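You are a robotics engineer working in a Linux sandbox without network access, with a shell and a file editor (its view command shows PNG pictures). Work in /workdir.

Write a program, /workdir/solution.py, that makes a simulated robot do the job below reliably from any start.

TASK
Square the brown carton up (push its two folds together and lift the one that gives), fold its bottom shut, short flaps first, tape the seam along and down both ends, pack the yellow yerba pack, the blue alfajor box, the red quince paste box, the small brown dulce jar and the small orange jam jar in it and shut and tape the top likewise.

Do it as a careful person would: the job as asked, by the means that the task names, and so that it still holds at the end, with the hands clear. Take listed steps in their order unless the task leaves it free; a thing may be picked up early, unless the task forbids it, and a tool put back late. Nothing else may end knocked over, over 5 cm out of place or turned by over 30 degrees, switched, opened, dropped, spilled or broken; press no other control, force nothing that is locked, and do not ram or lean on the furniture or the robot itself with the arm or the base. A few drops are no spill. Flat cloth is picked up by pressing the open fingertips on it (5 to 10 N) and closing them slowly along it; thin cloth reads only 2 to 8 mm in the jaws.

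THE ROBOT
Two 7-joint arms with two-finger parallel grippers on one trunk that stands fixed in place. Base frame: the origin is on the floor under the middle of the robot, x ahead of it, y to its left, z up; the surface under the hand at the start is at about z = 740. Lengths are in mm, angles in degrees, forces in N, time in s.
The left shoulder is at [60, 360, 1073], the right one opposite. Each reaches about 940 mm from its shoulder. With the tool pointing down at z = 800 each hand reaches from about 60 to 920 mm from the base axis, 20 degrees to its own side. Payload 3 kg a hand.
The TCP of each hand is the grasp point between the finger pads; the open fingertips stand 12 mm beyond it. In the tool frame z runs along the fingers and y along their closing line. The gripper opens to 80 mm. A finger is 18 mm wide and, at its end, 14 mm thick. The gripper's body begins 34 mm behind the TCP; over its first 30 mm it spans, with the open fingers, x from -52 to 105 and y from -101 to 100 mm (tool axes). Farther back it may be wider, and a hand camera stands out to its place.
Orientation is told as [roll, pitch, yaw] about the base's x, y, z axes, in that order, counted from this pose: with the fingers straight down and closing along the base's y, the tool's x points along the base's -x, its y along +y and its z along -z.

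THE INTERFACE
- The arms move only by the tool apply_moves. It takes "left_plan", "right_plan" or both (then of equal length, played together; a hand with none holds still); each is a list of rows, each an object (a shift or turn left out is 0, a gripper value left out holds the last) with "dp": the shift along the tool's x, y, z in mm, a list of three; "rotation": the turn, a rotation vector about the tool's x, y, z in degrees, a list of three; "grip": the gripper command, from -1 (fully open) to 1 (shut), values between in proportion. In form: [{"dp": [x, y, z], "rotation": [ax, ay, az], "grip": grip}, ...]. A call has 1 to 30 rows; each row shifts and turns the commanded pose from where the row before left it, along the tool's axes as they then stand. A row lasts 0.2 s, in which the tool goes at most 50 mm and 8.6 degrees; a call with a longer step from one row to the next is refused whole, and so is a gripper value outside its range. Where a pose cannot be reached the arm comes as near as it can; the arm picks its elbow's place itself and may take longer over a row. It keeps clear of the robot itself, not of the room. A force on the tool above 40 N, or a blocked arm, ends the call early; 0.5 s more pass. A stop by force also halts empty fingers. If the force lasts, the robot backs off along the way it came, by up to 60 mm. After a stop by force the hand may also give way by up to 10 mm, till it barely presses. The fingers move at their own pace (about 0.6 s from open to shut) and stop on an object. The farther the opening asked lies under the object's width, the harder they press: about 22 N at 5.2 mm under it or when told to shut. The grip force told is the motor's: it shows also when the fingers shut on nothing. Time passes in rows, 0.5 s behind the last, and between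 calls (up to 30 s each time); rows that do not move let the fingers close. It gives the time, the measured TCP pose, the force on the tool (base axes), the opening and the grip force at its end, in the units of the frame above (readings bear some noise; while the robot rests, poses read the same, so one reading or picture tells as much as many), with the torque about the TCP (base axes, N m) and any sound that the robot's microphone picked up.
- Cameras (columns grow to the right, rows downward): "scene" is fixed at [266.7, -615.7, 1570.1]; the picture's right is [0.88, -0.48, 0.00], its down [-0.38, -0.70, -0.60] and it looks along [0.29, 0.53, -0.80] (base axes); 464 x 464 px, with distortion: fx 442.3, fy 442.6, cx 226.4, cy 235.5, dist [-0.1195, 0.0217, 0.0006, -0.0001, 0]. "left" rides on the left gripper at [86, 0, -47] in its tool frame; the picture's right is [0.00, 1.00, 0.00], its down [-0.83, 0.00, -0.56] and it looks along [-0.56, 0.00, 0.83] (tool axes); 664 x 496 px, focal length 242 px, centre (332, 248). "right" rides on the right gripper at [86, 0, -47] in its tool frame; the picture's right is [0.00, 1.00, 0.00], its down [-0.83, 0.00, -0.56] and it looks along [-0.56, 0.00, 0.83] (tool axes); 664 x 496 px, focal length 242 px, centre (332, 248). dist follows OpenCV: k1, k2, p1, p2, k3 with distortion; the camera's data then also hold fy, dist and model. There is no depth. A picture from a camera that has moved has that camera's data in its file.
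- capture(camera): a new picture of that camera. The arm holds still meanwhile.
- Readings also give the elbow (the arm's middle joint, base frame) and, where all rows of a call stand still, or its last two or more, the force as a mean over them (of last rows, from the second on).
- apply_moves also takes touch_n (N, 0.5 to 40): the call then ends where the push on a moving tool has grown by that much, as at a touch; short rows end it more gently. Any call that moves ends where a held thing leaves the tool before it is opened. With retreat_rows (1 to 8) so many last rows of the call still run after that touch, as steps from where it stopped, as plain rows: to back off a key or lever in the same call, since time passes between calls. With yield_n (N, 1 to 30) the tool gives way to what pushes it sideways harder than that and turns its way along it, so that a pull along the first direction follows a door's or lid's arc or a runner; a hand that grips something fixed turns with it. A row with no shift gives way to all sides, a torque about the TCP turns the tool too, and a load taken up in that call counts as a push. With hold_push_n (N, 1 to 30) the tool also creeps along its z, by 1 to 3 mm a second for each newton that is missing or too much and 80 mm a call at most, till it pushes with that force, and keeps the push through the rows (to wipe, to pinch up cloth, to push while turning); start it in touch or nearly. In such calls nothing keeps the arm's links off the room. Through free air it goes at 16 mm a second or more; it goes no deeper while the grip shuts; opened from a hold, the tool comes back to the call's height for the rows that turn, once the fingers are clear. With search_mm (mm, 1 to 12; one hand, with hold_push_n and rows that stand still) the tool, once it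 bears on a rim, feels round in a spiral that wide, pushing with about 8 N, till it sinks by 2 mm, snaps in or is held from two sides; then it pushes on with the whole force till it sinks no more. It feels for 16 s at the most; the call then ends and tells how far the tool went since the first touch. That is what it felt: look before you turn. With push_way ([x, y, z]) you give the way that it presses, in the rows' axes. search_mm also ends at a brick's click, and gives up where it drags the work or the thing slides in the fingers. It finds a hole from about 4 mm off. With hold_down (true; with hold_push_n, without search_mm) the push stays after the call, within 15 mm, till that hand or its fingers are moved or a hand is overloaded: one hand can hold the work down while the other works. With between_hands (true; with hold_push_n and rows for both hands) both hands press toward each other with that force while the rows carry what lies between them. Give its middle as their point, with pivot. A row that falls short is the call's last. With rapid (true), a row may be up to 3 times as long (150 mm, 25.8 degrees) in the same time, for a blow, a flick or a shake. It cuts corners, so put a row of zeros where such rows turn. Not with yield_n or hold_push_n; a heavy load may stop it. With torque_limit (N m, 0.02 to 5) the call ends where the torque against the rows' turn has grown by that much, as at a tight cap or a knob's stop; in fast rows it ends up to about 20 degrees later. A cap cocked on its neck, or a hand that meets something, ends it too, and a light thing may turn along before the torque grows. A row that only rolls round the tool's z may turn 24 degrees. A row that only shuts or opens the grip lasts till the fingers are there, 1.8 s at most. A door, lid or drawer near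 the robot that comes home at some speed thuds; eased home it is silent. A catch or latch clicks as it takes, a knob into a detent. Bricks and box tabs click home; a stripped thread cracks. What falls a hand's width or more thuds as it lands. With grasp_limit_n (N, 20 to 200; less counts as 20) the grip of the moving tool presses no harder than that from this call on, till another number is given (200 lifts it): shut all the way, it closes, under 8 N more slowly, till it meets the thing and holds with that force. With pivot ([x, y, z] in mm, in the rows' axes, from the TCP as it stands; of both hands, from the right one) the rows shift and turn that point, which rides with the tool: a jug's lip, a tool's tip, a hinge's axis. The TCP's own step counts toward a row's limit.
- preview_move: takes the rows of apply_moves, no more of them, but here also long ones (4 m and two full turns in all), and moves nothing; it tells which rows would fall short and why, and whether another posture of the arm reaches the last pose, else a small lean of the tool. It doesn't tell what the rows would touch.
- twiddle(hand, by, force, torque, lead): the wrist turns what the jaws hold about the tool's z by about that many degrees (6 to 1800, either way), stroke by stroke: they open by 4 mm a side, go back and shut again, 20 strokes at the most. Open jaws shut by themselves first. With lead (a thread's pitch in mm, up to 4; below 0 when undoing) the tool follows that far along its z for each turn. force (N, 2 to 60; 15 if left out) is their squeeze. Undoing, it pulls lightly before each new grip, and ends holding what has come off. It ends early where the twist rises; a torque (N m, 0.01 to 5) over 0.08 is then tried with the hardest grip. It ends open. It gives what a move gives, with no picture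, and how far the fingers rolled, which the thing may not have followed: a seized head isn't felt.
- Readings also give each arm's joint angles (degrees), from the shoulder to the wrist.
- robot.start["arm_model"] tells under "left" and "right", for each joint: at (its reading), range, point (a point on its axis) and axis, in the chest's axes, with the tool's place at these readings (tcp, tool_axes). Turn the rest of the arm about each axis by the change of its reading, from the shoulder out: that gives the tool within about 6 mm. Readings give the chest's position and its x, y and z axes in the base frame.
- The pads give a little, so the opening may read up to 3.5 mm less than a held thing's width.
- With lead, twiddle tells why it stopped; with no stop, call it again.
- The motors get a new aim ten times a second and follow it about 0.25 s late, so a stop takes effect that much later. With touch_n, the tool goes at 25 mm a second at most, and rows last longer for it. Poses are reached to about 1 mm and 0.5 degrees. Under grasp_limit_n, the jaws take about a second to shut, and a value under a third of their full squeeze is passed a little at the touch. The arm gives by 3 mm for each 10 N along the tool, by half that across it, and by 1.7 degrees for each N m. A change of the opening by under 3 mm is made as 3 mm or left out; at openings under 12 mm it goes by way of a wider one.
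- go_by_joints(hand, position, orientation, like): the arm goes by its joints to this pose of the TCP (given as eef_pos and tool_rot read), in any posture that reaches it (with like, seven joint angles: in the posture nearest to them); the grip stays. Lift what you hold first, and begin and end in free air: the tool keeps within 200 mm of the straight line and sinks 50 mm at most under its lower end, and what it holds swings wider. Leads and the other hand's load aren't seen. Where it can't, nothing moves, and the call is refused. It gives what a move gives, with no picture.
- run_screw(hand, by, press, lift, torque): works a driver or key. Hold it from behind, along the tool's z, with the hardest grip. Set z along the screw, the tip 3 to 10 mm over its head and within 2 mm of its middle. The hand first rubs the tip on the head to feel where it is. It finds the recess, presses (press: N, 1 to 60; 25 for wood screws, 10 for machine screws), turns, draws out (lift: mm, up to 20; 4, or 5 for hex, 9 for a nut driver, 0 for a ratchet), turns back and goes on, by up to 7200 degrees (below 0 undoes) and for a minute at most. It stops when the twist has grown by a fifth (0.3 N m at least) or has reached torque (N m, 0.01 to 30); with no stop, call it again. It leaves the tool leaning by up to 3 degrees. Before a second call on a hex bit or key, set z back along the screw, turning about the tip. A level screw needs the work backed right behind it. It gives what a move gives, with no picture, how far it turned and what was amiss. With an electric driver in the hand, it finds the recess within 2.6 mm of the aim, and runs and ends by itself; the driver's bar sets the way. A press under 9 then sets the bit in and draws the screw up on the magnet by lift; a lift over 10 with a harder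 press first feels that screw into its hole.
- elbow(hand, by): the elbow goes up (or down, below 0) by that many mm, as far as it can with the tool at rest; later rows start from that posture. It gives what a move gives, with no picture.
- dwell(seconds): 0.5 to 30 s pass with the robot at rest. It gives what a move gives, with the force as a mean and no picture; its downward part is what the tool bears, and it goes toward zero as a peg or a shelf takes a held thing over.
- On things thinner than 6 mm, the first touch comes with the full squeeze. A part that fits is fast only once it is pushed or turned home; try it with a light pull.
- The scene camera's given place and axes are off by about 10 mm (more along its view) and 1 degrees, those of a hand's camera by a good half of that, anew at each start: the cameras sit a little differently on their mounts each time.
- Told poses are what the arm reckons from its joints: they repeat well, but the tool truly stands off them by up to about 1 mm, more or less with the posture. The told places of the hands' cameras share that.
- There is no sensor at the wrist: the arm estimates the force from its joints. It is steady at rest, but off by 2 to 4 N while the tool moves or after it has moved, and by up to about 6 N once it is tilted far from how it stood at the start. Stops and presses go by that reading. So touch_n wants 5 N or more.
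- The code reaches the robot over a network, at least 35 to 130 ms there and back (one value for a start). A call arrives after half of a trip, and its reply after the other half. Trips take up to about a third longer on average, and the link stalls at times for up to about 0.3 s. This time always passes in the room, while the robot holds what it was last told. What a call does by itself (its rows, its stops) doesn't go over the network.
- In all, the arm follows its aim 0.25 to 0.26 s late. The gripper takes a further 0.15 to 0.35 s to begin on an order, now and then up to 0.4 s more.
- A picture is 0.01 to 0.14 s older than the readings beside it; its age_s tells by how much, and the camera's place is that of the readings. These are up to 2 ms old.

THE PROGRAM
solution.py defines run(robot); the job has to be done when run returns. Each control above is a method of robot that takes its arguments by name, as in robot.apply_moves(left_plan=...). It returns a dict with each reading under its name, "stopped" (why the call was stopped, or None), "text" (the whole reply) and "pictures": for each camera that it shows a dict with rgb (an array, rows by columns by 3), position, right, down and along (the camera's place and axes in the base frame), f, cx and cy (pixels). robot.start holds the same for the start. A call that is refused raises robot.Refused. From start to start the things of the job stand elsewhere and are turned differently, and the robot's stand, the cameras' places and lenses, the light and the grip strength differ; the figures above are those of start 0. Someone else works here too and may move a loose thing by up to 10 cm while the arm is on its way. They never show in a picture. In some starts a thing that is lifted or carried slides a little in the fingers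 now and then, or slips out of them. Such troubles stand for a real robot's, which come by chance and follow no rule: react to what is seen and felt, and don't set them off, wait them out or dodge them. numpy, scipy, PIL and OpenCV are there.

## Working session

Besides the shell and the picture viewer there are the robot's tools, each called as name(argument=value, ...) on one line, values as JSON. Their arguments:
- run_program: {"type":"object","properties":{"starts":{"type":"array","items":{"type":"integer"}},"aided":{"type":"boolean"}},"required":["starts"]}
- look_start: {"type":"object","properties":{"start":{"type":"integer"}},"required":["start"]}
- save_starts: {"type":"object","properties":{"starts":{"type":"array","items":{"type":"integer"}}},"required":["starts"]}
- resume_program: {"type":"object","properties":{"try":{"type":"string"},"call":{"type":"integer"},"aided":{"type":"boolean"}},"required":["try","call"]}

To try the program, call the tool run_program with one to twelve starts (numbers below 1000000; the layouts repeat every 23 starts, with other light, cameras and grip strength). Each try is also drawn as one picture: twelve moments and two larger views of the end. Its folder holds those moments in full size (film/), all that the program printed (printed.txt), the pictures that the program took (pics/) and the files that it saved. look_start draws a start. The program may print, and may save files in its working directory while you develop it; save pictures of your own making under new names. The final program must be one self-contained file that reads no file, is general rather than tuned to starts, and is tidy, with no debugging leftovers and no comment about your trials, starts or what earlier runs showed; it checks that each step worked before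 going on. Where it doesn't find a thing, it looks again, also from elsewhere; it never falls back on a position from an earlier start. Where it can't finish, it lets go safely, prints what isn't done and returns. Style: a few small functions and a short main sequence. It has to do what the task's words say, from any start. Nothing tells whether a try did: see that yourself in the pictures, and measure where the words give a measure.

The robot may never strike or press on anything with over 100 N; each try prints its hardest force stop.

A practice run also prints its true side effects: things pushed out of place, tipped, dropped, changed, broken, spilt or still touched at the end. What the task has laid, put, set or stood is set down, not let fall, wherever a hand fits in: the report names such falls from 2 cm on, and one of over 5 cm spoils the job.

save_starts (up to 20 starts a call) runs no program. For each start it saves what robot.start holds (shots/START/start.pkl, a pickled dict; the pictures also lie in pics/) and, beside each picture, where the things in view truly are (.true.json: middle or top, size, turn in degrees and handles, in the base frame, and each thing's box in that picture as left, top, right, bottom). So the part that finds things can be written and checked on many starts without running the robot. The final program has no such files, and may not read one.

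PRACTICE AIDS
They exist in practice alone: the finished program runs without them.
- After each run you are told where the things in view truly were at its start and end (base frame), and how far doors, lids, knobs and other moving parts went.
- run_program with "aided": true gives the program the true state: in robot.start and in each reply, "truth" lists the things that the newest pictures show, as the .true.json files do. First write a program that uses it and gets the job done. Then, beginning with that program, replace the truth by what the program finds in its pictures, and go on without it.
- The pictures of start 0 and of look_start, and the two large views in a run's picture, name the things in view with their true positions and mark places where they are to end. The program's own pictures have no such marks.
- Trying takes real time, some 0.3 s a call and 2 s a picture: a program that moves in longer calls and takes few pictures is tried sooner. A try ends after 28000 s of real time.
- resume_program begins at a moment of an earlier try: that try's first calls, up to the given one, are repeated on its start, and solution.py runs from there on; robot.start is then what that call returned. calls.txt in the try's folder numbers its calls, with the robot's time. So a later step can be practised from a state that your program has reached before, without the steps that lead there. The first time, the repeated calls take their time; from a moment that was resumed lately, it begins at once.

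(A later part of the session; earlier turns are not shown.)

View /workdir/dev/a.png

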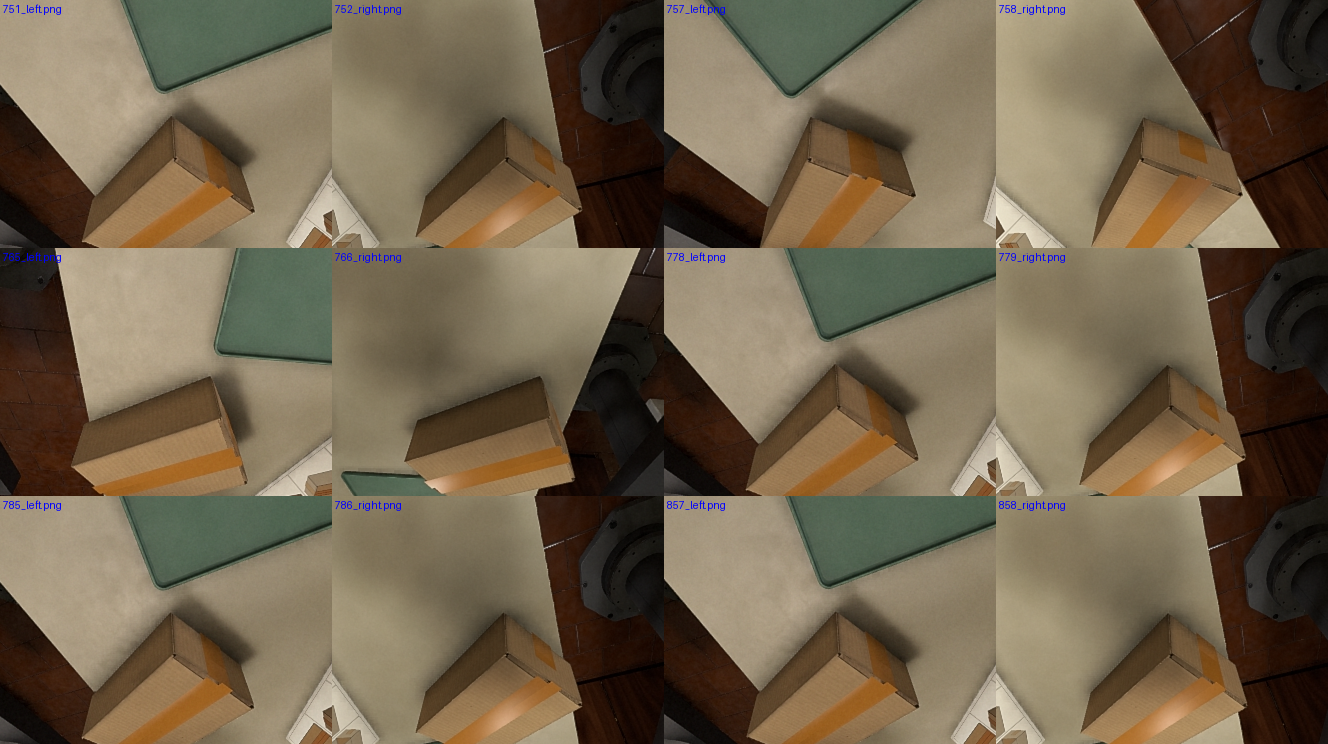

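```bash
cd /workdir/dev; wc -l src/*.py; cat fin.sh b.sh; cat src/a_base.py
```

```text
  455 src/a_base.py
  222 src/b_cam.py
   74 src/c_things.py
  158 src/d_scene.py
  240 src/e_plans.py
  484 src/f_steps.py
  120 src/x_dev.py
 1753 total
#!/bin/bash
cd /workdir/dev/src; cat a_base.py b_cam.py c_things.py d_scene.py e_plans.py f_steps.py > /workdir/solution.py
python3 -c "compile(open('/workdir/solution.py').read(),'s','exec')"; wc -l /workdir/solution.py; md5sum /workdir/solution.py
#!/bin/bash
# b.sh [run step [last]] : dev build, optionally resuming
cd /workdir/dev/src; cat a_base.py b_cam.py c_things.py d_scene.py e_plans.py f_steps.py x_dev.py > /workdir/solution.py
if [ -n "$1" ] && [ "$1" != "-" ]; then f=$(ls -d /workdir/runs/$1*)/state$2.pkl; echo "RESUME = '$(base64 -w0 $f)'" >> /workdir/solution.py; python3 -c "import pickle;print('$(basename $(dirname $f))','call',pickle.load(open('$f','rb'))['n'])"; fi
if [ -n "$3" ]; then echo "LAST = $3" >> /workdir/solution.py; fi
python3 -c "compile(open('/workdir/solution.py').read(),'s','exec')"
"""Squares a flat carton, shuts and tapes its bottom, packs five goods in it, and shuts and tapes its top.

The things are found by fitting models of them to the hand cameras' pictures. Each step is a set of strokes in the
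carton's frame; a model of the arms chooses the site and the postures for them, and the way there. STEPS, at the
end, lists the job. Every step checks its result, and is tried again if that is wanting.
"""
import re

import cv2
import numpy as np
from scipy.optimize import least_squares
from scipy.spatial.transform import Rotation

HANDS = ('left', 'right')


class Trouble(Exception):
    """A step did not work."""


def require(condition, complaint):
    if not condition:
        raise Trouble(complaint)


# ---------------------------------------------------------------- poses (4 x 4, mm and degrees)

def shift(x=0.0, y=0.0, z=0.0):
    pose = np.eye(4)
    pose[:3, 3] = x, y, z
    return pose


def spin(vector):
    pose = np.eye(4)
    pose[:3, :3] = Rotation.from_rotvec(vector, degrees=True).as_matrix()
    return pose


def rx(a): return spin([a, 0, 0])
def ry(a): return spin([0, a, 0])
def rz(a): return spin([0, 0, a])
def sin(a): return np.sin(np.radians(a))
def cos(a): return np.cos(np.radians(a))
def inv(pose): return np.linalg.inv(pose)
def norm(v): return np.linalg.norm(v, axis=-1)
def unit(v): return v / norm(v)[..., None]
def dot(a, b): return (a * b).sum(-1)
def wrap(a, period=360): return (a + period / 2) % period - period / 2
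def heading(pose): return np.degrees(np.arctan2(pose[1, 0], pose[0, 0]))
def rotvec(pose): return Rotation.from_matrix(pose[:3, :3]).as_rotvec(degrees=True)
def apply(pose, points): return np.asarray(points, float) @ pose[:3, :3].T + pose[:3, 3]
def place(x, y, z, yaw): return shift(x, y, z) @ rz(yaw)
def raised(pose, height): return shift(0, 0, height) @ pose
def apart(a, b): return norm(a[:3, 3] - b[:3, 3]) + 2 * norm(rotvec(inv(a) @ b))


DOWN = ry(180)                      # fingers down, closing along y, camera towards -x
MIRROR = np.diag([1.0, -1.0, 1.0, 1.0])


def blend(a, b, f):
    pose = a @ spin(f * rotvec(inv(a) @ b))
    pose[:3, 3] = a[:3, 3] + f * (b[:3, 3] - a[:3, 3])
    return pose


def refine(plan, step, turn):
    """Splits the legs of a plan {hand: poses} evenly, for all its hands alike."""
    out = {hand: [poses[0]] for hand, poses in plan.items()}
    for k in range(1, len(next(iter(plan.values())))):
        legs = [inv(poses[k - 1]) @ poses[k] for poses in plan.values()]
        n = int(max(max(norm(leg[:3, 3]) / step, norm(rotvec(leg)) / turn) for leg in legs)) + 1
        for hand, poses in plan.items():
            out[hand] += [blend(poses[k - 1], poses[k], i / n) for i in range(1, n + 1)]
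    return out


def pair(frames, poses):
    """The left hand takes these poses in these frames, the right one their mirror images."""
    frames = frames if isinstance(frames, list) else [frames] * len(poses)
    return {'left': [f @ p for f, p in zip(frames, poses)],
            'right': [f @ MIRROR @ p @ MIRROR for f, p in zip(frames, poses)]}


def part(plan, start, stop=None):
    return {hand: poses[start:stop] for hand, poses in plan.items()}


def at(frame, strokes):
    """Puts strokes, which are pairs of a step length and a plan, into a frame."""
    return [(step, {hand: [frame @ pose for pose in poses] for hand, poses in plan.items()}) for step, plan in strokes]


def joined(strokes):
    """All poses of the strokes, as one plan."""
    plan = {hand: [pose for _, plan in strokes for pose in plan.get(hand, ())] for hand in HANDS}
    return {hand: poses for hand, poses in plan.items() if poses}


# ---------------------------------------------------------------- the arms

SHOULDER = np.array([60.0, -360.0, 1073.0])         # of the right arm; the left is its mirror image
LOW = np.array([-164, -99, -164, 6, -164, -33, -209.0])
HIGH = np.array([164, 99, 164, 174, 164, 179, 119.0])
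AXES = [2, 1, 2, 1, 2, 1, 2]                        # of the joints, each in its own frame
OFFSETS = (0, 0), (0, 0), (0, 0), (82.5, 316), (-82.5, 384), (0, 0), (-88, 207)     # x and z from the joint before
# balls (x, y, z, radius) that cover the arm, each in the frame of a joint, and those of the hand in the tool's frame
ARM_LINKS = [0, 0, 2, 2, 3, 3, 4, 4, 4, 4, 4, 5, 5]
ARM_BALLS = np.array([(0, 80, 0, 75), (0, -80, 0, 75), (0, 0, 156, 62), (0, 0, 236, 62), (0, 50, 0, 62),
                      (0, -50, 0, 62), (0, 0, -320, 58), (0, 0, -250, 58), (2, 62, -158, 38), (2, 64, -85, 46),
                      (2, 78, 0, 53), (0, -24, -19, 52), (-81, 0, -36, 48)], float)
HAND_BALLS = np.array([(0, 0, -193, 46), (0, 0, -132, 45), (86, 0, -70, 21), (50, 0, -88, 14), (-35, 0, -62, 18),
                       *((0, y, z, 24) for y in (-78, -39, 0, 39, 78) for z in (-57, -85)),
                       *((0, y, -8, 18) for y in (-40, 0, 40))], float)
ELBOW, FOREARM, HAND = 4, 8, len(ARM_BALLS)         # where these parts begin among all the balls


def other_hand(hand):
    return HANDS[hand == 'left']


def sided(hand, pose):
    """Mirrors a pose of the left hand into one of the right hand, and back."""
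    return MIRROR @ pose @ MIRROR if hand == 'left' else pose


def joint_frames(q):
    """The frames of the right arm's joints for rows of joint angles; the last one is the tool's."""
    frames = [shift(*SHOULDER)]
    for axis, (x, z), c, s in zip(AXES, OFFSETS, cos(q.T), sin(q.T)):
        step, a, b = np.tile(shift(x, 0, z), (len(q), 1, 1)), (axis + 1) % 3, (axis + 2) % 3
        step[:, a, a], step[:, a, b], step[:, b, a], step[:, b, b] = c, -s, s, c
        frames.append(frames[-1] @ step)
    return np.stack(frames[1:], 1)


def postures(hand, pose):
    """The joint angles that reach a pose, for many values of the last joint."""
    def angle(a, b, axis): return np.degrees(np.arctan2(dot(np.cross(a, b), axis), dot(a, b)))
    x, y, z, p = sided(hand, pose)[:3].T
    q7 = np.arange(LOW[6] + 1, HIGH[6], 3.0)
    offset = np.outer(cos(q7), x) - np.outer(sin(q7), y)
    a6 = np.cross(z, offset)
    reach = p - 207 * z + 88 * offset - SHOULDER
    r, upper, fore = norm(reach), np.hypot(316, 82.5), np.hypot(384, 82.5)
    bend1, bend2 = np.arctan2(82.5, 316), np.arctan2(82.5, 384)
    found = []
    with np.errstate(invalid='ignore'):
        q4 = 180 + np.degrees(bend1 + bend2 - np.arccos((upper ** 2 + fore ** 2 - r ** 2) / (2 * upper * fore)))
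        along = unit(reach - a6 * dot(reach, a6)[:, None])
        c = np.cos(np.arccos((fore ** 2 + r ** 2 - upper ** 2) / (2 * fore * r)) + bend2) * r / dot(reach, along)
        for sign in (1, -1):
            a5 = along * c[:, None] + sign * np.cross(a6, along) * np.sqrt(1 - c * c)[:, None]
            a4 = unit(np.cross(reach, a5))
            a3 = a5 * cos(q4)[:, None] - np.cross(a4, a5) * sin(q4)[:, None]
            for front in (1, -1):
                q1 = np.degrees(np.arctan2(front * a3[:, 1], front * a3[:, 0]))
                a2 = np.column_stack([-sin(q1), cos(q1), 0 * q1])
                found.append(np.column_stack([q1, front * np.degrees(np.arccos(a3[:, 2])), angle(a2, a4, a3), q4,
                                              angle(a4, a6, a5), angle(a5, z[None], a6), q7]))
        q = np.vstack(found)
        return q[((q > LOW) & (q < HIGH)).all(1) & (np.abs(q[:, 0]) < 115)]


def joint_courses(hand, q, poses):
    """How the arm follows poses from rows of joint angles: with the least motion, shying from the joints' ends."""
    course = []
    for pose in poses:
        goal = sided(hand, pose)
        for shyness in (0.5, 0):
            frames = joint_frames(q)
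            tool, axes = frames[:, -1], frames[:, range(7), :3, AXES].swapaxes(0, 1)
            rates = np.dstack([np.radians(np.cross(axes, tool[:, None, :3, 3] - frames[..., :3, 3])), axes])
            turn = np.degrees(np.cross(tool[:, :3, :3], goal[:3, :3], axis=-2).sum(-1)) / 2
            push = shyness * (np.clip(q, LOW + 16, HIGH - 16) - q)
            error = np.hstack([goal[:3, 3] - tool[:, :3, 3], turn]) - (push[..., None] * rates).sum(1)
            weights = np.linalg.solve(rates.swapaxes(1, 2) @ rates + 1e-4 * np.eye(6), error[..., None])
            q = q + push + (rates @ weights)[..., 0]
        course.append(q)
    return np.stack(course, 1)


def balls(hand, q, load=()):
    """Balls that cover an arm, its hand and the load, for any array of postures: centres and radii."""
    local = np.vstack([ARM_BALLS, HAND_BALLS, *load])
    frames = joint_frames(q.reshape(-1, 7))[:, ARM_LINKS + [6] * (len(local) - HAND)]
    side = np.array([1, -1 if hand == 'left' else 1, 1])
    local[HAND:, :3] *= side
    centres = (frames[..., :3, :3] @ local[:, :3, None])[..., 0] + frames[..., :3, 3]
    return (centres * side).reshape(*q.shape[:-1], -1, 3), local[:, 3]


def ball_gaps(centres, radii, others, sizes):
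    """The gaps between each of some balls and each of the others."""
    squares = dot(centres, centres)[..., None] + dot(others, others)[..., None, :]
    return np.sqrt(np.abs(squares - 2 * centres @ others.swapaxes(-1, -2))) - radii[:, None] - sizes


def shoulder_gap(centres, radii):
    """How near an arm comes to its own shoulder."""
    return ball_gaps(centres[..., FOREARM:, :], radii[FOREARM:], centres[..., :2, :], radii[:2]).min((-2, -1))


def block(pose, xs, ys, zs, pad=0):
    """An obstacle: a box in the given frame, padded all round."""
    low, high = np.array([xs, ys, zs], float).T
    return inv(pose @ shift(*(low + high) / 2)), (high - low) / 2, pad


def clearance(points, radii, blocks):
    """The least gap between each row of balls and the obstacles."""
    columns = points.reshape(-1, 3).T.copy()
    gap = np.full(columns.shape[1], 1e3)
    for to_local, half, pad in blocks:
        d = np.abs(to_local[:3, :3] @ columns + to_local[:3, 3:]) - half[:, None]
        gap = np.minimum(gap, np.sqrt((np.maximum(d, 0) ** 2).sum(0)) + np.minimum(d.max(0), 0) - pad)
    return (gap.reshape(points.shape[:-1]) - radii).min(-1)


BODY = [block(np.eye(4), (-200, 140), (-450, 450), (0, 760)),
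        *(block(np.eye(4), (60, 60), (y, y), (740, 1073), 115) for y in (-360, 360))]


def timeline(strokes):
    """The poses of the hands side by side; a hand that has no part in a stroke waits."""
    line = {hand: poses[:1] for hand, poses in joined(strokes).items()}
    for _, plan in strokes:
        for hand, poses in line.items():
            poses += plan.get(hand, poses[-1:] * len(next(iter(plan.values()))))
    return refine(line, 60, 12)


def rate_courses(hand, courses, poses, blocks):
    """For each course of an arm: its margin to joint ends, jerks and obstacles, its awkwardness, and its balls."""
    centres, radii = balls(hand, courses)
    short = norm(centres[:, :, HAND] - [apply(pose, HAND_BALLS[0, :3]) for pose in poses])
    elbow = centres[:, :, ELBOW:ELBOW + 2, 2].mean(2)
    jerk = np.abs(np.diff(courses, axis=1, prepend=courses[:, :1])).max(2)
    margins = [np.minimum(courses - LOW, HIGH - courses).min(2), courses[..., 3] - 35, 36 - 0.8 * jerk,
               (elbow - 1000) / 4, 40 - 4 * short, 2 * shoulder_gap(centres, radii) - 14,
               clearance(centres[:, :, ELBOW:HAND], radii[ELBOW:HAND], blocks + BODY) - 8]
    cost = (1400 - elbow.mean(1)) / 60 + 0.01 * np.abs(courses[..., :3]).sum(2).mean(1)
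    return np.min(margins, (0, 2)), cost, centres, radii


def best_courses(strokes, blocks, now=None, kept=()):
    """The arms' postures along strokes with the widest margin, also to each other: (margin, {hand: postures}).

    Only the first posture can be chosen, and not even that for the kept hands, which go on from where they are now.
    """
    courses, rated, chosen = {}, {}, {}
    for hand, poses in timeline(strokes).items():
        starts = now[hand][None] if hand in kept else postures(hand, poses[0])
        if not len(starts):
            return -99, {}
        courses[hand] = joint_courses(hand, starts[::len(starts) // 60 + 1], poses)
        rated[hand] = rate_courses(hand, courses[hand], poses, blocks)
    margins = {}
    for hand in list(courses) * len(courses):
        (margin, cost, centres, radii), other = rated[hand], other_hand(hand)
        if other in chosen:
            gaps = ball_gaps(centres, radii, rated[other][2][chosen[other]], radii)
            gaps[..., HAND:, HAND:] = 99            # how near the hands come is the strokes' own affair
            margin = np.minimum(margin, gaps.min((1, 2, 3)) - 12)
        if now:
            cost = cost + 0.012 * np.abs(courses[hand][:, 0] - now[hand]).max(1)
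        chosen[hand] = (np.minimum(margin, 17 + margin / 10) - cost).argmax()
        margins[hand] = margin[chosen[hand]]
    return min(margins.values()), {hand: courses[hand][k] for hand, k in chosen.items()}


def margin_of(hand, poses, blocks=()):
    """How easily one arm follows these poses; below zero it cannot."""
    return best_courses([(40, {hand: poses})], list(blocks))[0]


def swept(poses, local):
    """The balls that ride with a frame, at all of its poses."""
    return np.vstack([np.column_stack([apply(pose, local[:, :3]), local[:, 3]]) for pose in poses])


def least_gap(spheres, blocks):
    return clearance(spheres[:, :3], spheres[:, 3], blocks)


OUTWARD = {'left': np.array([0, 40, 15]), 'right': np.array([0, -40, 15])}


class Rig:
    """The robot: readings, straight moves and planned travel."""

    def __init__(self, robot):
        self.robot = robot
        self.load = {hand: () for hand in HANDS}
        self.read(robot.start)
        self.aim = dict(self.pose)

    def read(self, reply):
        self.reply = reply
        self.pose = {hand: shift(*reply[hand + '_eef_pos']) @ rz(yaw) @ ry(pitch) @ rx(roll) @ DOWN
                     for hand in HANDS for roll, pitch, yaw in [reply[hand + '_tool_rot']]}
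        self.q, self.force, self.opening = ({hand: np.array(reply[f'{hand}_{key}'], float) for hand in HANDS}
                                            for key in ('joint angles', 'wrist_force', 'opening'))
        return reply

    def move(self, plan, step=40, **options):
        """Follows {hand: poses} in straight legs. Returns what was heard; a touch (touch_n) ends it early."""
        heard, hitches, turn = '', 0, np.clip(step / 4, 2, 7)
        while any(plan.values()):
            path = refine({hand: [self.aim[hand], *poses] for hand, poses in plan.items()}, step, turn)
            rows, plan = {}, part(path, 31)
            for hand, poses in part(path, 0, 31).items():
                legs = [inv(a) @ b for a, b in zip(poses, poses[1:])]
                rows[hand + '_plan'] = [{'dp': leg[:3, 3].tolist(), 'rotation': rotvec(leg).tolist()} for leg in legs]
                self.aim[hand] = poses[-1]
            reply = self.read(self.robot.apply_moves(**rows, **options))
            heard += ''.join(line for line in reply['text'].splitlines() if line.startswith('heard'))
            errors = [inv(self.aim[hand]) @ self.pose[hand] for hand in plan]
            if reply['stopped'] or any(norm(e[:3, 3]) > 18 or norm(rotvec(e)) > 8 for e in errors):
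                self.aim = dict(self.pose)
                hitch = re.search(r'row (\d+).*blocked', reply['stopped'] or '')
                if hitch and hitches < 2:           # an arm that is slow in changing its posture also counts as blocked
                    plan, hitches = part(path, int(hitch[1])), hitches + 1
                elif reply['stopped'] and 'touch_n' in options:
                    break
                else:
                    raise Trouble(reply['stopped'] or 'an arm fell short of its aim')
        return heard

    def feel(self, plan, step, force=10):
        """Moves gently, where nothing should be met."""
        self.move(plan, step, touch_n=force)
        require(not self.reply['stopped'], self.reply['stopped'])

    def follow(self, strokes):
        return ''.join(self.move(plan, step) for step, plan in strokes)

    def nudge(self, hands, offset, **options):
        """Shifts hands along the base's axes."""
        return self.move({hand: [shift(*offset) @ self.aim[hand]] for hand in hands}, **options)

    def grip(self, hands, opening, limit=200):
        rows = {hand + '_plan': [{'grip': float(np.clip(1 - opening / 40, -1, 1))}] for hand in hands}
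        self.read(self.robot.apply_moves(**rows, grasp_limit_n=limit))

    def rest(self, seconds):
        self.read(self.robot.dwell(seconds=seconds))

    def gaps(self, hand, q, blocks=()):
        """The least gaps to the obstacles and to the other arm, for rows of joint angles."""
        other = other_hand(hand)
        centres, radii = balls(hand, q, self.load[hand])
        between = ball_gaps(centres, radii, *balls(other, self.q[other], self.load[other]))
        around = clearance(centres[:, ELBOW:], radii[ELBOW:], [*blocks, *BODY])
        return np.minimum(around, shoulder_gap(centres, radii) + 15), between.min((1, 2))

    def route(self, hand, goal, blocks, distance):
        """Joint angles along a free way to the goal, if there is one: two trees grow towards each other."""
        start, rng = self.q[hand], np.random.default_rng(distance)
        ends = list(zip((start, goal), *self.gaps(hand, np.array([start, goal]), blocks)))

        def advance(a, b):
            way = np.linspace(a, b, int(np.abs(b - a).max() / 2.5) + 2)
            need = np.min([np.array(gaps)[:, None] - 3 + np.abs(way - end).max(1) / 2 for end, *gaps in ends], 0)
            free = (np.array(self.gaps(hand, way, blocks)) > np.minimum(need, [[35], [distance]])).all(0)
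            return b if free.all() else way[max(free.argmin() - 2, 0)]

        trees = [[start]], [[goal]]
        for attempt in range(1500):
            target = start + (goal - start) * rng.random() + rng.normal(0, min(attempt, 10 + attempt / 20), 7)
            target = np.clip(target, LOW + 8, HIGH - 8)
            for tree in trees[::-1] if attempt % 2 else trees:
                path = tree[norm(np.array([p[-1] for p in tree]) - target).argmin()]
                target = advance(path[-1], target)
                tree.append(path + [target])
            if norm(trees[0][-1][-1] - trees[1][-1][-1]) == 0:
                stops, way = trees[0][-1][1:] + trees[1][-1][-2::-1], [start]
                while stops:
                    k = max([0] + [k for k, stop in enumerate(stops) if advance(way[-1], stop) is stop])
                    way += list(np.linspace(way[-1], stops[k], int(np.abs(stops[k] - way[-1]).max() / 35) + 2)[1:])
                    stops = stops[k + 1:]
                return way[1:]
        return []

    def step_aside(self, hand, course, distance):
        """Takes a hand up and outwards till its arm is that far from these postures of the other arm."""
        for _ in range(5):
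            if self.gaps(other_hand(hand), course)[1].min() < distance:
                self.nudge([hand], OUTWARD[hand])

    def go_near(self, hand, q, pose, blocks):
        """Goes by the joints to a pose in the given posture, or as near to it as the other arm allows."""
        stops = joint_courses(hand, q[None], [shift(*k * OUTWARD[hand]) @ pose for k in range(7)])[0]
        for distance, nearest in ((45, 0), (70, 2), (95, 4)):
            self.step_aside(hand, self.q[other_hand(hand)][None], distance)
            goal = stops[max(np.argmax(self.gaps(hand, stops)[1] > distance), nearest)]
            way = self.route(hand, goal, blocks, distance)
            if way and all(self.hop(hand, stop) for stop in way):
                return
        raise Trouble(f'the {hand} arm finds no free way')

    def go_straight(self, hand, strokes, blocks, work):
        """Goes to where the strokes begin without a change of posture, if that suits them and the way is free."""
        ends = self.aim[hand], joined(strokes)[hand][0]
        for top in (0, *(max(end[2, 3] for end in ends) + extra for extra in (0, 70))):
            stops = [raised(end, max(top - end[2, 3], 0)) for end in ends] + [ends[1]]
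            way = refine({hand: [ends[0], *stops]}, 30, 8)
            margin, courses = best_courses([(40, way)], blocks, self.q, [hand])
            course, gaps = courses[hand], self.gaps(hand, courses[hand], blocks)[0]
            margin = min(margin, best_courses(strokes, work, {**self.q, hand: course[-1]}, [hand])[0])
            if margin > 2 and gaps.min() > min(gaps[0], gaps[-1], 25) - 5:
                self.step_aside(other_hand(hand), course, 45)
                if self.gaps(hand, course)[1].min() > 25:
                    self.move({hand: stops}, 30)
                    return True
        return False

    def travel(self, strokes, blocks, work=None, kept=(), then=()):
        """Goes round the blocks to where the strokes begin.

        The postures suit the strokes, the blocks at work and, if they can, the strokes that are to follow then.
        """
        work, plan = blocks if work is None else work, joined(strokes)
        there = [hand for hand in plan
                 if hand in kept or (self.load[hand] and self.go_straight(hand, strokes, blocks, work))]
        for kept, wanted, enough in ((there, then, 3), (there, (), -8), (kept, (), -8)):
            margin, courses = best_courses([*strokes, *wanted], work, self.q, kept)
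            if margin > enough:
                break
        require(margin > -8, 'a place is out of reach')
        for hand, poses in timeline(strokes).items():
            if other_hand(hand) not in plan:
                self.step_aside(other_hand(hand), courses[hand][:len(poses)], 45)
        first = {hand: poses[:1] for hand, poses in plan.items() if hand not in kept}
        for hand, (pose,) in first.items():
            self.go_near(hand, courses[hand][0], pose, blocks)
        self.move(first)

    def hop(self, hand, q):
        """Goes by the joints to a posture. Returns whether the robot agreed to."""
        pose = sided(hand, joint_frames(q[None])[0, -1])
        r = (pose @ DOWN)[:3, :3]
        yaw = np.degrees(np.arctan2(r[1, 0], r[0, 0]))
        r = rz(-yaw)[:3, :3] @ r
        angles = [np.degrees(np.arctan2(-r[1, 2], r[1, 1])), np.degrees(np.arctan2(-r[2, 0], r[0, 0])), yaw]
        try:
            reply = self.read(self.robot.go_by_joints(hand=hand, position=pose[:3, 3].tolist(),
                                                      orientation=[float(a) for a in angles], like=q.tolist()))
        except self.robot.Refused:
            return False
        self.aim[hand] = self.pose[hand] if reply['stopped'] else pose
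        if reply['stopped']:
            raise Trouble(reply['stopped'])
        return True
```

```bash
cd /workdir/dev; cat src/f_steps.py
```

```text
# ---------------------------------------------------------------- the steps

def scatter(xs, ys, yaws):
    """Places (x, y, yaw) to choose from, within these ranges."""
    return np.random.default_rng(0).uniform(*np.array([xs, ys, yaws]).T, (1200, 3))


def easiest(scene, choices):
    """Of several ways to work on the carton, the strokes that leave the arms and the hands most room."""
    def room(strokes):
        hands = np.vstack([swept(poses, HAND_BALLS) for poses in joined(strokes).values()])
        return min(best_courses(strokes, blocks)[0], least_gap(hands, blocks))
    blocks = scene.blocks(scene.carton)
    return max(choices, key=room)


def squaring_site(scene):
    """Where the flat carton can be opened and taken up; the place where it lies is preferred."""
    here = np.array([*scene.carton.pose[:2, 3], heading(scene.carton.pose)])
    places = np.vstack([here, scatter((max(scene.edge + 70, 420), 700), (-330, -50), (-30, 30))])
    costs = 0.03 * norm((places - here) * [1, 1, 3]) + 8 * (np.arange(len(places)) > 0)
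    costs += 0.1 * np.maximum(510 - places[:, 0], 0)
    tube = shift(0, -slid(90))
    room = np.vstack([swept([shift(0, -slid(a))], skin(tube_parts(a)[:1])) for a in (2, 135)])
    tasks = [squaring_strokes(0), standing_up_strokes(tube, 80, tube @ rz(90))[:4]]
    return scene.choose_site(places, costs, tasks, room, skin(tube_parts(2)[:1]))


def make_room(scene):
    """Drags the flat carton to where it can be squared."""
    for _ in range(3):
        site = squaring_site(scene)
        if apart(site, scene.carton.pose) < 8:
            return
        strokes = drag_strokes(scene.carton.pose, site)
        scene.reach(strokes, 80)
        scene.rig.follow(strokes[:2])
        scene.rig.move(strokes[2][1], strokes[2][0], hold_push_n=11)
        scene.rig.follow(strokes[3:])
        scene.expect(site)


def square(scene):
    rig, carton = scene.rig, scene.carton
    scene.expect()
    if carton.shape[0] < 10:
        make_room(scene)
    if carton.shape[0] < 68:
        start = carton.shape[0] * (carton.shape[0] > 10)
        strokes = at(carton.pose, squaring_strokes(start))
        scene.reach(strokes, 80)
        rig.grip(['left'], 50)
        rig.follow(strokes[:4])
        rig.move(strokes[4][1], strokes[4][0], touch_n=8)
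        rig.follow(strokes[5:])
        scene.expect(carton.pose @ shift(0, slid(start) - slid(90)), shape=(80,))
    require(68 <= carton.shape[0] < 110, 'the carton has not stayed square')


def carry(scene, strokes, opening):
    """Makes turning strokes, once the hands feel the carton between them."""
    rig = scene.rig
    scene.reach(strokes, opening)
    rig.follow(strokes[:2])
    free = rig.force['left'] - rig.force['right']
    rig.follow(strokes[2:3])
    require(norm(rig.force['left'] - rig.force['right'] - free) > 6, 'the hands do not hold the carton')
    rig.follow(strokes[3:])


def stand_up(scene):
    carton = scene.carton
    places = scatter((max(scene.edge + 100, 450), 650), (-260, -80), (70, 100))
    costs = 0.03 * norm((places - [530, -170, 85]) * [1, 1, 3]) + 0.3 * np.maximum(scene.edge + 135 - places[:, 0], 0)
    tasks = [standing_up_strokes(rz(-90), 90, np.eye(4))[4:], bottom_ends_strokes()]
    site = scene.choose_site(places, costs, tasks, np.array([[0, 0, z, 150] for z in (30, 130)]))
    carry(scene, standing_up_strokes(carton.pose, carton.shape[0], site), 70)
    scene.expect(site, standing(BOTTOM_UP), (0, 0, 0, 0))


def edge_contrast(views, pose, yaw):
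    """The step in brightness where the free edge of a short bottom flap lies once it is folded in."""
    flaps = [pose @ rz(yaw) @ shift(0, 122, BOTTOM_UP - 3) @ rx(angle) for angle in range(70, 111, 2)]
    points = np.array([apply(flap, box(range(-40, 41, 10), [0], (75, 87))) for flap in flaps])
    light = np.log([pick(view.smooth, view.project(points)).sum(-1) + 0.03 for view in views])
    return np.median(light[..., ::2] - light[..., 1::2], -1).min(0).max()


def fold_bottom_ends(scene):
    carton = scene.carton
    strokes = at(carton.pose, bottom_ends_strokes())
    scene.reach(strokes, 80)
    scene.rig.follow(strokes)
    views = scene.expect(shape=(0, 0, 86, 86))
    contrast = min(edge_contrast(views, carton.pose, yaw) for yaw in (-90, 90))
    require(contrast > 0.25, 'a short bottom flap has not stayed down')
    carton.shape = *carton.shape[:2], 86, 86


def working_site(scene, height):
    """Where the upper flaps can be worked; the seam points at the right shoulder, which keeps the arms apart."""
    def bearing(places): return np.degrees(np.arctan2(places[:, 1] - SHOULDER[1], places[:, 0] - SHOULDER[0]))
    carton = scene.carton
    places = scatter((max(scene.edge + 102, 390), max(scene.edge + 140, 590)), (-300, -40), (-12, 22))
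    places[:, 2] += bearing(places)
    places[0] = *carton.pose[:2, 3], heading(carton.pose)
    costs = 0.02 * norm(places[:, :2] - [520, -160]) + 0.15 * np.maximum(scene.edge + 145 - places[:, 0], 0)
    costs += 0.03 * np.maximum(places[:, 2] - bearing(places) - 5, 0) ** 2 + 4 * (np.arange(len(places)) > 0)
    tasks = [taping_strokes(height)]
    if height == BOTTOM_UP:
        tasks, flaps = tasks + [bottom_sides_strokes()], (0, 0, 0, 0)
    else:
        sides, flaps = top_sides_strokes(), (-70, -70, 0, 0)
        tasks += [spreading_strokes(), top_ends_strokes() + sides[2:5:2], sides[:2],
                  *(packing_strokes(name, PACKING[name][1][0]) for name in GOODS)]
        boxes = [thing for thing in scene.others() if thing.name in list(GOODS)[:3]]
        grasps = [block(thing.pose, (-35, 35), (-108, 108), (0, 300)) for thing in boxes]
        walls = skin([box((-126, 126), (-128, 128), [100])])
        costs -= [min(least_gap(swept([place(x, y, TABLE, yaw)], walls), grasps), 0) / 2 for x, y, yaw in places]
    guns = swept([pose @ inv(GUN_GRASP) for pose in joined(tasks[0])['right']], GUN_BALLS)
    room = np.vstack([guns, skin(standing(UPRIGHT)(*flaps))])
    return scene.choose_site(places, costs, tasks, room, skin(carton.model(*carton.shape)[:1]))


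def slide(scene, height):
    """Brings the standing carton to its working site."""
    rig, carton = scene.rig, scene.carton
    site = working_site(scene, height)
    if apart(site, carton.pose) < 8:
        return
    strokes = easiest(scene, [sliding_strokes(carton.pose, site, height, camera) for camera in (0, 180)])
    scene.reach(strokes, 45)
    rig.follow(strokes[:1])
    rig.grip(['left'], 0, 20)
    rig.follow(strokes[1:2])
    rig.grip(['left'], 30)
    rig.follow(strokes[2:])
    scene.expect(site)
    require(apart(carton.pose, site) < 30, 'the carton has not followed the hand')


def fold_bottom_sides(scene):
    strokes = at(scene.carton.pose, bottom_sides_strokes())
    scene.reach(strokes, 50)
    scene.rig.follow(strokes)
    scene.expect(shape=(53, 53, 88, 88))
    require(min(scene.carton.shape[:2]) > 35, 'a long bottom flap has not stayed folded')


def hover(scene, thing, hand, choose, opening, then=()):
    """Brings a hand over a thing, and makes sure that it is still there. Returns the chosen poses and details."""
    thing.on_table = True
    for _ in range(5):
        (poses, *details), seen = choose(), thing.pose
        errand = [(40, {hand: poses})], opening, *scene.others(scene.things['leaflet'])
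        scene.approach(*errand, then=then)
        scene.find(thing, [scene.look(hand)], [hand])
        if apart(thing.pose, seen) < 15:
            if apart(scene.rig.pose[hand], poses[0]) > 10:
                scene.approach(*errand, then=then)
            return [thing.pose @ inv(seen) @ pose for pose in poses], *details
    raise Trouble(f'the {thing.name} is not where it was seen')


def pick_up(scene, thing, hand, poses, width, body, limit):
    """Follows the poses, and shuts the fingers on the thing at the last but one."""
    rig, (grasp, lift) = scene.rig, inv(thing.pose) @ poses[-2:]
    rig.feel({hand: poses[:-1]}, 8)
    rig.grip([hand], 0, limit)
    require(-6 < rig.opening[hand] - width < 13, f'the fingers have missed the {thing.name}')
    scene.held[hand], rig.load[hand] = (thing, [grasp, lift], rig.opening[hand]), [swept([inv(grasp)], body)]
    thing.home, thing.on_table = thing.pose if thing.home is None else thing.home, False
    rig.move({hand: [raised(poses[-2], 10), poses[-1]]}, 20)


def release(scene, hand):
    rig = scene.rig
    rig.grip([hand], rig.opening[hand] + (10 if hand == 'left' else 35))
    scene.held.pop(hand)
    rig.load[hand] = ()


def put_back(scene, hand):
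    """Sets the held thing down at its home."""
    rig, (thing, poses, width) = scene.rig, scene.held[hand]
    grasp, lift = thing.home @ poses
    rig.travel([(20, {hand: [lift, grasp]})], scene.blocks())
    rig.feel({hand: [raised(grasp, 22)]}, 8)
    rig.move({hand: [raised(grasp, -8)]}, 4, touch_n=6)
    rig.grip([hand], rig.opening[hand] + 10)
    rig.grip([hand], 0, 20)                     # straightens what has twisted in the fingers
    require(rig.opening[hand] > width - 6, f'the {thing.name} is not back in its place')
    release(scene, hand)
    thing.pose, thing.home, thing.on_table = thing.home, None, True
    rig.move({hand: [raised(grasp, 55), lift]}, 25)


def fetch_gun(scene, height):
    def choose():
        grasp = gun.pose @ GUN_GRASP
        return [[gun.pose @ shift(-45, -17, 160) @ DOWN, raised(grasp, 60), grasp, shift(40, -25, 115) @ grasp]]
    gun, then = scene.gun, at(scene.carton.pose, taping_strokes(height))
    pick_up(scene, gun, 'right', *hover(scene, gun, 'right', choose, 55, then), 21, GUN_BALLS, 200)


def tape_shares(views, pose, height):
    """How much of the seam, and of the way down the near and the far end, is redder than the card on both sides."""
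    def redder(view, line):
        rgb = pick(view.smooth, view.project(apply(pose, line[:, None] + box([0], (-44, 0, 44), [0])))) + 0.01
        red = np.log(rgb[..., 0] / rgb[..., 1])
        return red[:, 1] - red[:, ::2].max(1) > 0.05

    def share(line, normal):
        facing = [view for view in views if (apply(inv(pose), view.pose[:3, 3]) - line[0]) @ normal > 0]
        return np.mean(np.any([redder(view, line) for view in facing], 0))

    ends = [share(box([124 * side], [0], range(height - 30, height - 3, 2)), (side, 0, 0)) for side in (-1, 1)]
    return [share(box(range(-114, 115, 3), [0], [height + 4]), (0, 0, 1)), *ends]


def lay_tape(scene, height):
    """One strip; the left hand keeps the flaps down and the carton in its place."""
    rig, carton = scene.rig, scene.carton
    strokes = at(carton.pose, taping_strokes(height))
    scene.reach(strokes, 80)
    rig.follow(strokes[1:3])
    press = max(30 - rig.reply['right_grip_force'], 0) / 2                      # a weak grip gives way more
    require(any('rip' in rig.follow(at(carton.pose, taping_strokes(height, press + more)[3:5])) for more in (0, 4, 8)),
            'the tape does not stick')
    rig.follow(strokes[5:6])
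    rig.move(strokes[6][1], strokes[6][0], touch_n=7)
    longer = rig.pose['right'][2, 3] - strokes[6][1]['right'][0][2, 3] - 9.5     # the touch tells how the gun is held
    rig.follow(at(carton.pose, taping_strokes(height, press, longer))[7:])
    carton.shape = 90, 90, 90, 90


def is_taped(scene, height):
    """Whether tape holds the flaps shut, along the seam and down both ends. Glare can hide it in some views."""
    carton, views = scene.carton, scene.expect()
    for turn in (0, -35, 25) if min(carton.shape[:2]) > 78 else ():
        views += scene.watch(carton, turn=turn) if turn else []
        seam, *ends = tape_shares(views, carton.pose, height)
        if seam > 0.93 and min(ends) > 0.7:
            return True
    return False


def tape(scene, height):
    """Tapes the upper flaps, unless an earlier attempt has done so, and puts the gun back."""
    if min(scene.carton.shape[:2]) <= 78 or not is_taped(scene, height):
        fetch_gun(scene, height)
        lay_tape(scene, height)
        put_back(scene, 'right')
        require(is_taped(scene, height), 'no tape holds the flaps along the seam and down both ends')
    elif scene.gun.home is not None:            # it has slipped out on its way back
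        fetch_gun(scene, height)
        put_back(scene, 'right')


def shift_for_flip(scene):
    """Brings the taped carton to where both hands can turn it over."""
    carton = scene.carton
    places = scatter((max(scene.edge + 102, 420), max(scene.edge + 150, 600)), (-260, -100), (-10, 20))
    places[0] = *carton.pose[:2, 3], heading(carton.pose)
    costs = 0.02 * norm(places[:, :2] - places[0, :2]) + 0.15 * np.maximum(scene.edge + 145 - places[:, 0], 0)
    walls, centre = skin(carton.model(*carton.shape)[:1]), shift(0, 0, BOTTOM_UP / 2)
    room = swept([raised(centre, 78) @ ry(turn) @ inv(centre) for turn in range(0, 181, 30)], walls)
    site = scene.choose_site(places, costs + 4 * (np.arange(len(places)) > 0), [flipping_strokes()], room, walls)
    if apart(site, carton.pose) > 8:
        strokes = easiest(scene, [shifting_strokes(carton.pose, site, diagonal, camera)
                                  for diagonal in (1, -1) for camera in (0, 180)])
        scene.reach(strokes, 80)
        scene.rig.follow(strokes)
        scene.expect(site)
        require(apart(carton.pose, site) < 30, 'the carton has not followed the hands')


def flip(scene):
    carton = scene.carton
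    carry(scene, at(carton.pose, flipping_strokes()), 50)
    views = scene.expect(None, standing(UPRIGHT), (0, 0, 0, 0))
    if tape_shares(views, carton.pose, BOTTOM_UP)[0] > 0.7:
        carton.model, carton.shape = standing(BOTTOM_UP), (90, 90, 90, 90)
        raise Trouble('the carton is still bottom up')


def spread(scene):
    strokes = at(scene.carton.pose, spreading_strokes())
    scene.reach(strokes, 50)
    scene.rig.follow(strokes)
    scene.expect(shape=(-32, -32, 0, 0))
    require(max(scene.carton.shape[:2]) < -20, 'a long top flap has not stayed out of the way')


def hand_round(width):
    """The balls of a hand that is opened round something of this width."""
    fingers = [(0, side * (width / 2 + 15), z, 10) for side in (-1, 1) for z in (3, -15)]
    return np.vstack([HAND_BALLS[HAND_BALLS[:, 2] < -20], fingers])


def choose_grasp(scene, thing):
    """The best way to take a good for packing: the hand's poses, the hold in the carton, and whether it is easy."""
    _, length, width, height = GOODS[thing.name]
    hand, found = hand_round(width), []
    for rank, hold in enumerate(PACKING[thing.name][1]):
        inside = best_courses(at(scene.carton.pose, packing_strokes(thing.name, hold)), [])[0]
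        for yaw in range(0, 360, 180 if length > width else 20):
            for lean in range(-30, 31, 6):
                z = TRAY_FLOOR + height - GRIP_DEPTH - abs(lean) / 4
                grasp = thing.pose @ place(0, 0, z, yaw) @ rx(lean) @ ry(hold[1]) @ DOWN
                poses = [grasp @ shift(0, 0, -75), grasp, shift(-20, 10, 110) @ grasp]
                room = 10 + 2 * least_gap(swept(poses[:2], hand), scene.blocks(thing, scene.things['tray']))
                easy = room > 6 and abs(lean) <= 12
                found.append((min(inside, room, 20), abs(lean) / 2 + 1.5 * rank, poses, hold, easy))
    best, chosen = -999, None
    for hope, cost, poses, hold, easy in sorted(found, key=lambda f: f[1] - f[0]):
        margin = margin_of('left', poses) if hope - cost > best else -999
        if min(hope, margin) - cost > best:
            best, chosen = min(hope, margin) - cost, (poses, hold, easy and margin > 6)
    return chosen


def take(scene, thing):
    """Picks a good up with the left hand. Returns the hold for the carton."""
    _, length, width, height = GOODS[thing.name]
    poses, hold, _ = hover(scene, thing, 'left', lambda: choose_grasp(scene, thing), width + 18)
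    body = np.array([(side * (length - width) / 2, 0, TRAY_FLOOR + height / 2, 40) for side in (-1, 0, 1)])
    pick_up(scene, thing, 'left', poses, width - 2, body, 20)
    return hold


def move_aside(scene, jar, thing):
    """Sets a jar on a spot of the tray that is in reach and has room for it and the hand, far from the thing."""
    def merit(home):
        hand = swept(home @ poses, hand_round(GOODS[jar.name][2]))
        gap = least_gap(np.vstack([hand, [*home[:2, 3], TABLE + 40, 30]]), scene.blocks(tray, table=False))
        return 10 * min(gap, 25) + norm(home[:3, 3] - thing.pose[:3, 3])

    take(scene, jar)
    tray, poses = scene.things['tray'], scene.held['left'][1]
    spots = [shift(*spot) for spot in apply(tray.pose, box(range(-55, 56, 10), range(-105, 106, 10), [0]))]
    reachable = (home for home in sorted(spots, key=merit, reverse=True) if margin_of('left', list(home @ poses)) > 0)
    jar.home = next(reachable, jar.home)
    put_back(scene, 'left')


def draw_in(scene, thing):
    """Draws a good towards the middle of the tray, as far as the way is free."""
    rig, tray, (_, length, width, _) = scene.rig, scene.things['tray'], GOODS[thing.name]
    poses, *_ = hover(scene, thing, 'left', lambda: choose_grasp(scene, thing), width + 26)
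    body, way = skin([box((-length / 2, length / 2), (-width / 2 - 15, width / 2 + 15), [30])]), np.eye(4)
    for share in np.linspace(0.1, 1, 10):
        farther = shift(*share * (tray.middle() - thing.middle())[:2])
        if least_gap(swept([farther @ thing.pose], body), scene.blocks(thing, tray, table=False)) < 3:
            break
        way = farther
    rig.feel({'left': poses[:2]}, 8)
    rig.grip(['left'], 0, 20)
    rig.move({'left': [raised(poses[1], 5), raised(way @ poses[1], 5), way @ poses[1]]}, 10)
    rig.grip(['left'], width + 26)
    rig.move({'left': [way @ poses[0]]}, 18)
    thing.pose = way @ thing.pose


def clear_the_way(scene, thing):
    """While a good is hard to take, the jars next to it are moved aside, and then it is drawn in."""
    jars = [jar for jar in scene.others(thing) if 'jar' in jar.name and norm(jar.middle() - thing.middle()) < 110]
    for jar in sorted(jars, key=lambda jar: -jar.middle()[1]):
        if not choose_grasp(scene, thing)[2]:
            move_aside(scene, jar, thing)
    if not choose_grasp(scene, thing)[2] and 40 < norm((thing.middle() - scene.things['tray'].middle())[:2]) < 160:
        draw_in(scene, thing)


def seen_inside(view, pose, name):
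    """How well the best patch in the carton shows the top of this good."""
    colour, length, width, height = GOODS[name]
    xs, colour = (range(-100, 101, 5), colour) if length > width else (range(-20, 46, 5), 'shaded ' + colour)
    patches = box(xs, range(-60, 61, 5), [3.5 + height])[:, None] + drum(0, 0, min(width / 2 - 8, 14), [0])
    return pick(view.likeness(colour), view.project(apply(pose, patches))).mean(1).max()


def is_packed(scene, name):
    scene.rig.grip(['left'], 80)
    views = [scene.look(hand) for hand in HANDS]
    scene.find(scene.carton, views)
    return seen_inside(views[0], scene.carton.pose, name) > 0.58


def shove(scene, name, hold):
    """Pushes a box on to its place in the carton, where the hand is too wide to set it down."""
    for strokes in shoving_strokes(name, hold):
        scene.rig.grip(['left'], 0)
        scene.rig.follow(at(scene.carton.pose, strokes))
        for share in (0.5, 1, 0.5):
            scene.rig.grip(['left'], share * PACKING[name][3])


def pack(scene, name):
    rig, carton, thing = scene.rig, scene.carton, scene.things[name]
    if not thing.on_table:                      # it has left the fingers in an earlier attempt, perhaps in the carton
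        scene.approach(at(carton.pose, [(30, {'left': [slot(0, 270, 0, 0, 18, -1)]})]), 80)
        if is_packed(scene, name):
            return
    clear_the_way(scene, thing)
    hold = take(scene, thing)
    strokes = at(carton.pose, packing_strokes(name, hold))
    flap = block(carton.pose @ shift(0, 82, UPRIGHT) @ rx(carton.shape[0]), (-118, 118), (-2, 2), (0, 81), -10)
    rig.travel(strokes, scene.blocks(), [flap, *scene.blocks(carton)])          # the wrist comes close to the left flap
    rig.feel(strokes[0][1], 10, 15)
    rig.move(strokes[1][1], 3, touch_n=6)
    require(rig.opening['left'] > GOODS[name][2] - 10, f'the {name} has left the fingers')
    release(scene, 'left')
    rig.follow(strokes[2:3])
    if PACKING[name][2]:
        shove(scene, name, hold)
    rig.follow(strokes[3:])
    require(is_packed(scene, name), f'the {name} is not in the carton')


def fold_top(scene):
    rig, carton = scene.rig, scene.carton
    scene.expect()
    ends, sides = at(carton.pose, top_ends_strokes()), at(carton.pose, top_sides_strokes())
    scene.reach(ends + sides[2:5:2], 80)
    rig.follow(ends)
    scene.approach([(20, {'left': [rig.aim['left']]})] + sides, 50, carton, kept=['left'])
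    rig.follow(sides[:4])
    rig.grip(['left'], 50)
    rig.follow(sides[4:])
    scene.expect(shape=(50, 50, 60, 60))
    require(min(carton.shape[:2]) > 25, 'a long top flap has not stayed folded')


STEPS = [('look round', Scene.survey), ('square the carton', square), ('stand it bottom up', stand_up),
         ('fold the short bottom flaps', fold_bottom_ends), ('slide it round', slide, BOTTOM_UP),
         ('fold the long bottom flaps', fold_bottom_sides), ('tape the bottom', tape, BOTTOM_UP),
         ('set it straight', shift_for_flip), ('turn it upright', flip),
         ('slide it into reach', slide, UPRIGHT), ('open the top', spread),
         *((f'pack the {name}', pack, name) for name in GOODS), ('shut the top', fold_top),
         ('tape the top', tape, UPRIGHT)]


def let_go(scene):
    """Puts back what the hands still hold, and takes them up from the work."""
    rig = scene.rig
    rig.rest(1)
    for hand in HANDS:
        if hand in scene.held and rig.opening[hand] < scene.held[hand][2] - 6:
            release(scene, hand)
        if hand not in scene.held:
            rig.grip([hand], max(rig.opening[hand] + 10, 30))
            rig.move({hand: [rig.pose[hand] @ shift(0, 0, -20)]}, 10)
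    for hand in HANDS:
        rig.nudge([hand], (0, 0, np.clip(TABLE + 300 - rig.pose[hand][2, 3], 0, 200)), step=15)
    for hand in list(scene.held):
        put_back(scene, hand)


def succeeds(scene, name, step, *details):
    """Tries a step up to seven times; after a failure the hands let go and the carton is looked at anew."""
    for attempt in range(7):
        try:
            if attempt:
                let_go(scene)
            if attempt and scene.carton.on_table:
                scene.expect()
            step(scene, *details)
            return True
        except (Trouble, scene.rig.robot.Refused) as trouble:
            print(f'Trying to {name}: {trouble}.')
    return False


def run(robot):
    scene = Scene(Rig(robot))
    for k, step in enumerate(STEPS):
        if not succeeds(scene, *step):
            succeeds(scene, 'let go', let_go)
            print('Not done:', ', '.join(name for name, *_ in STEPS[k:]))
            return
    print('The carton is packed and taped.')
```

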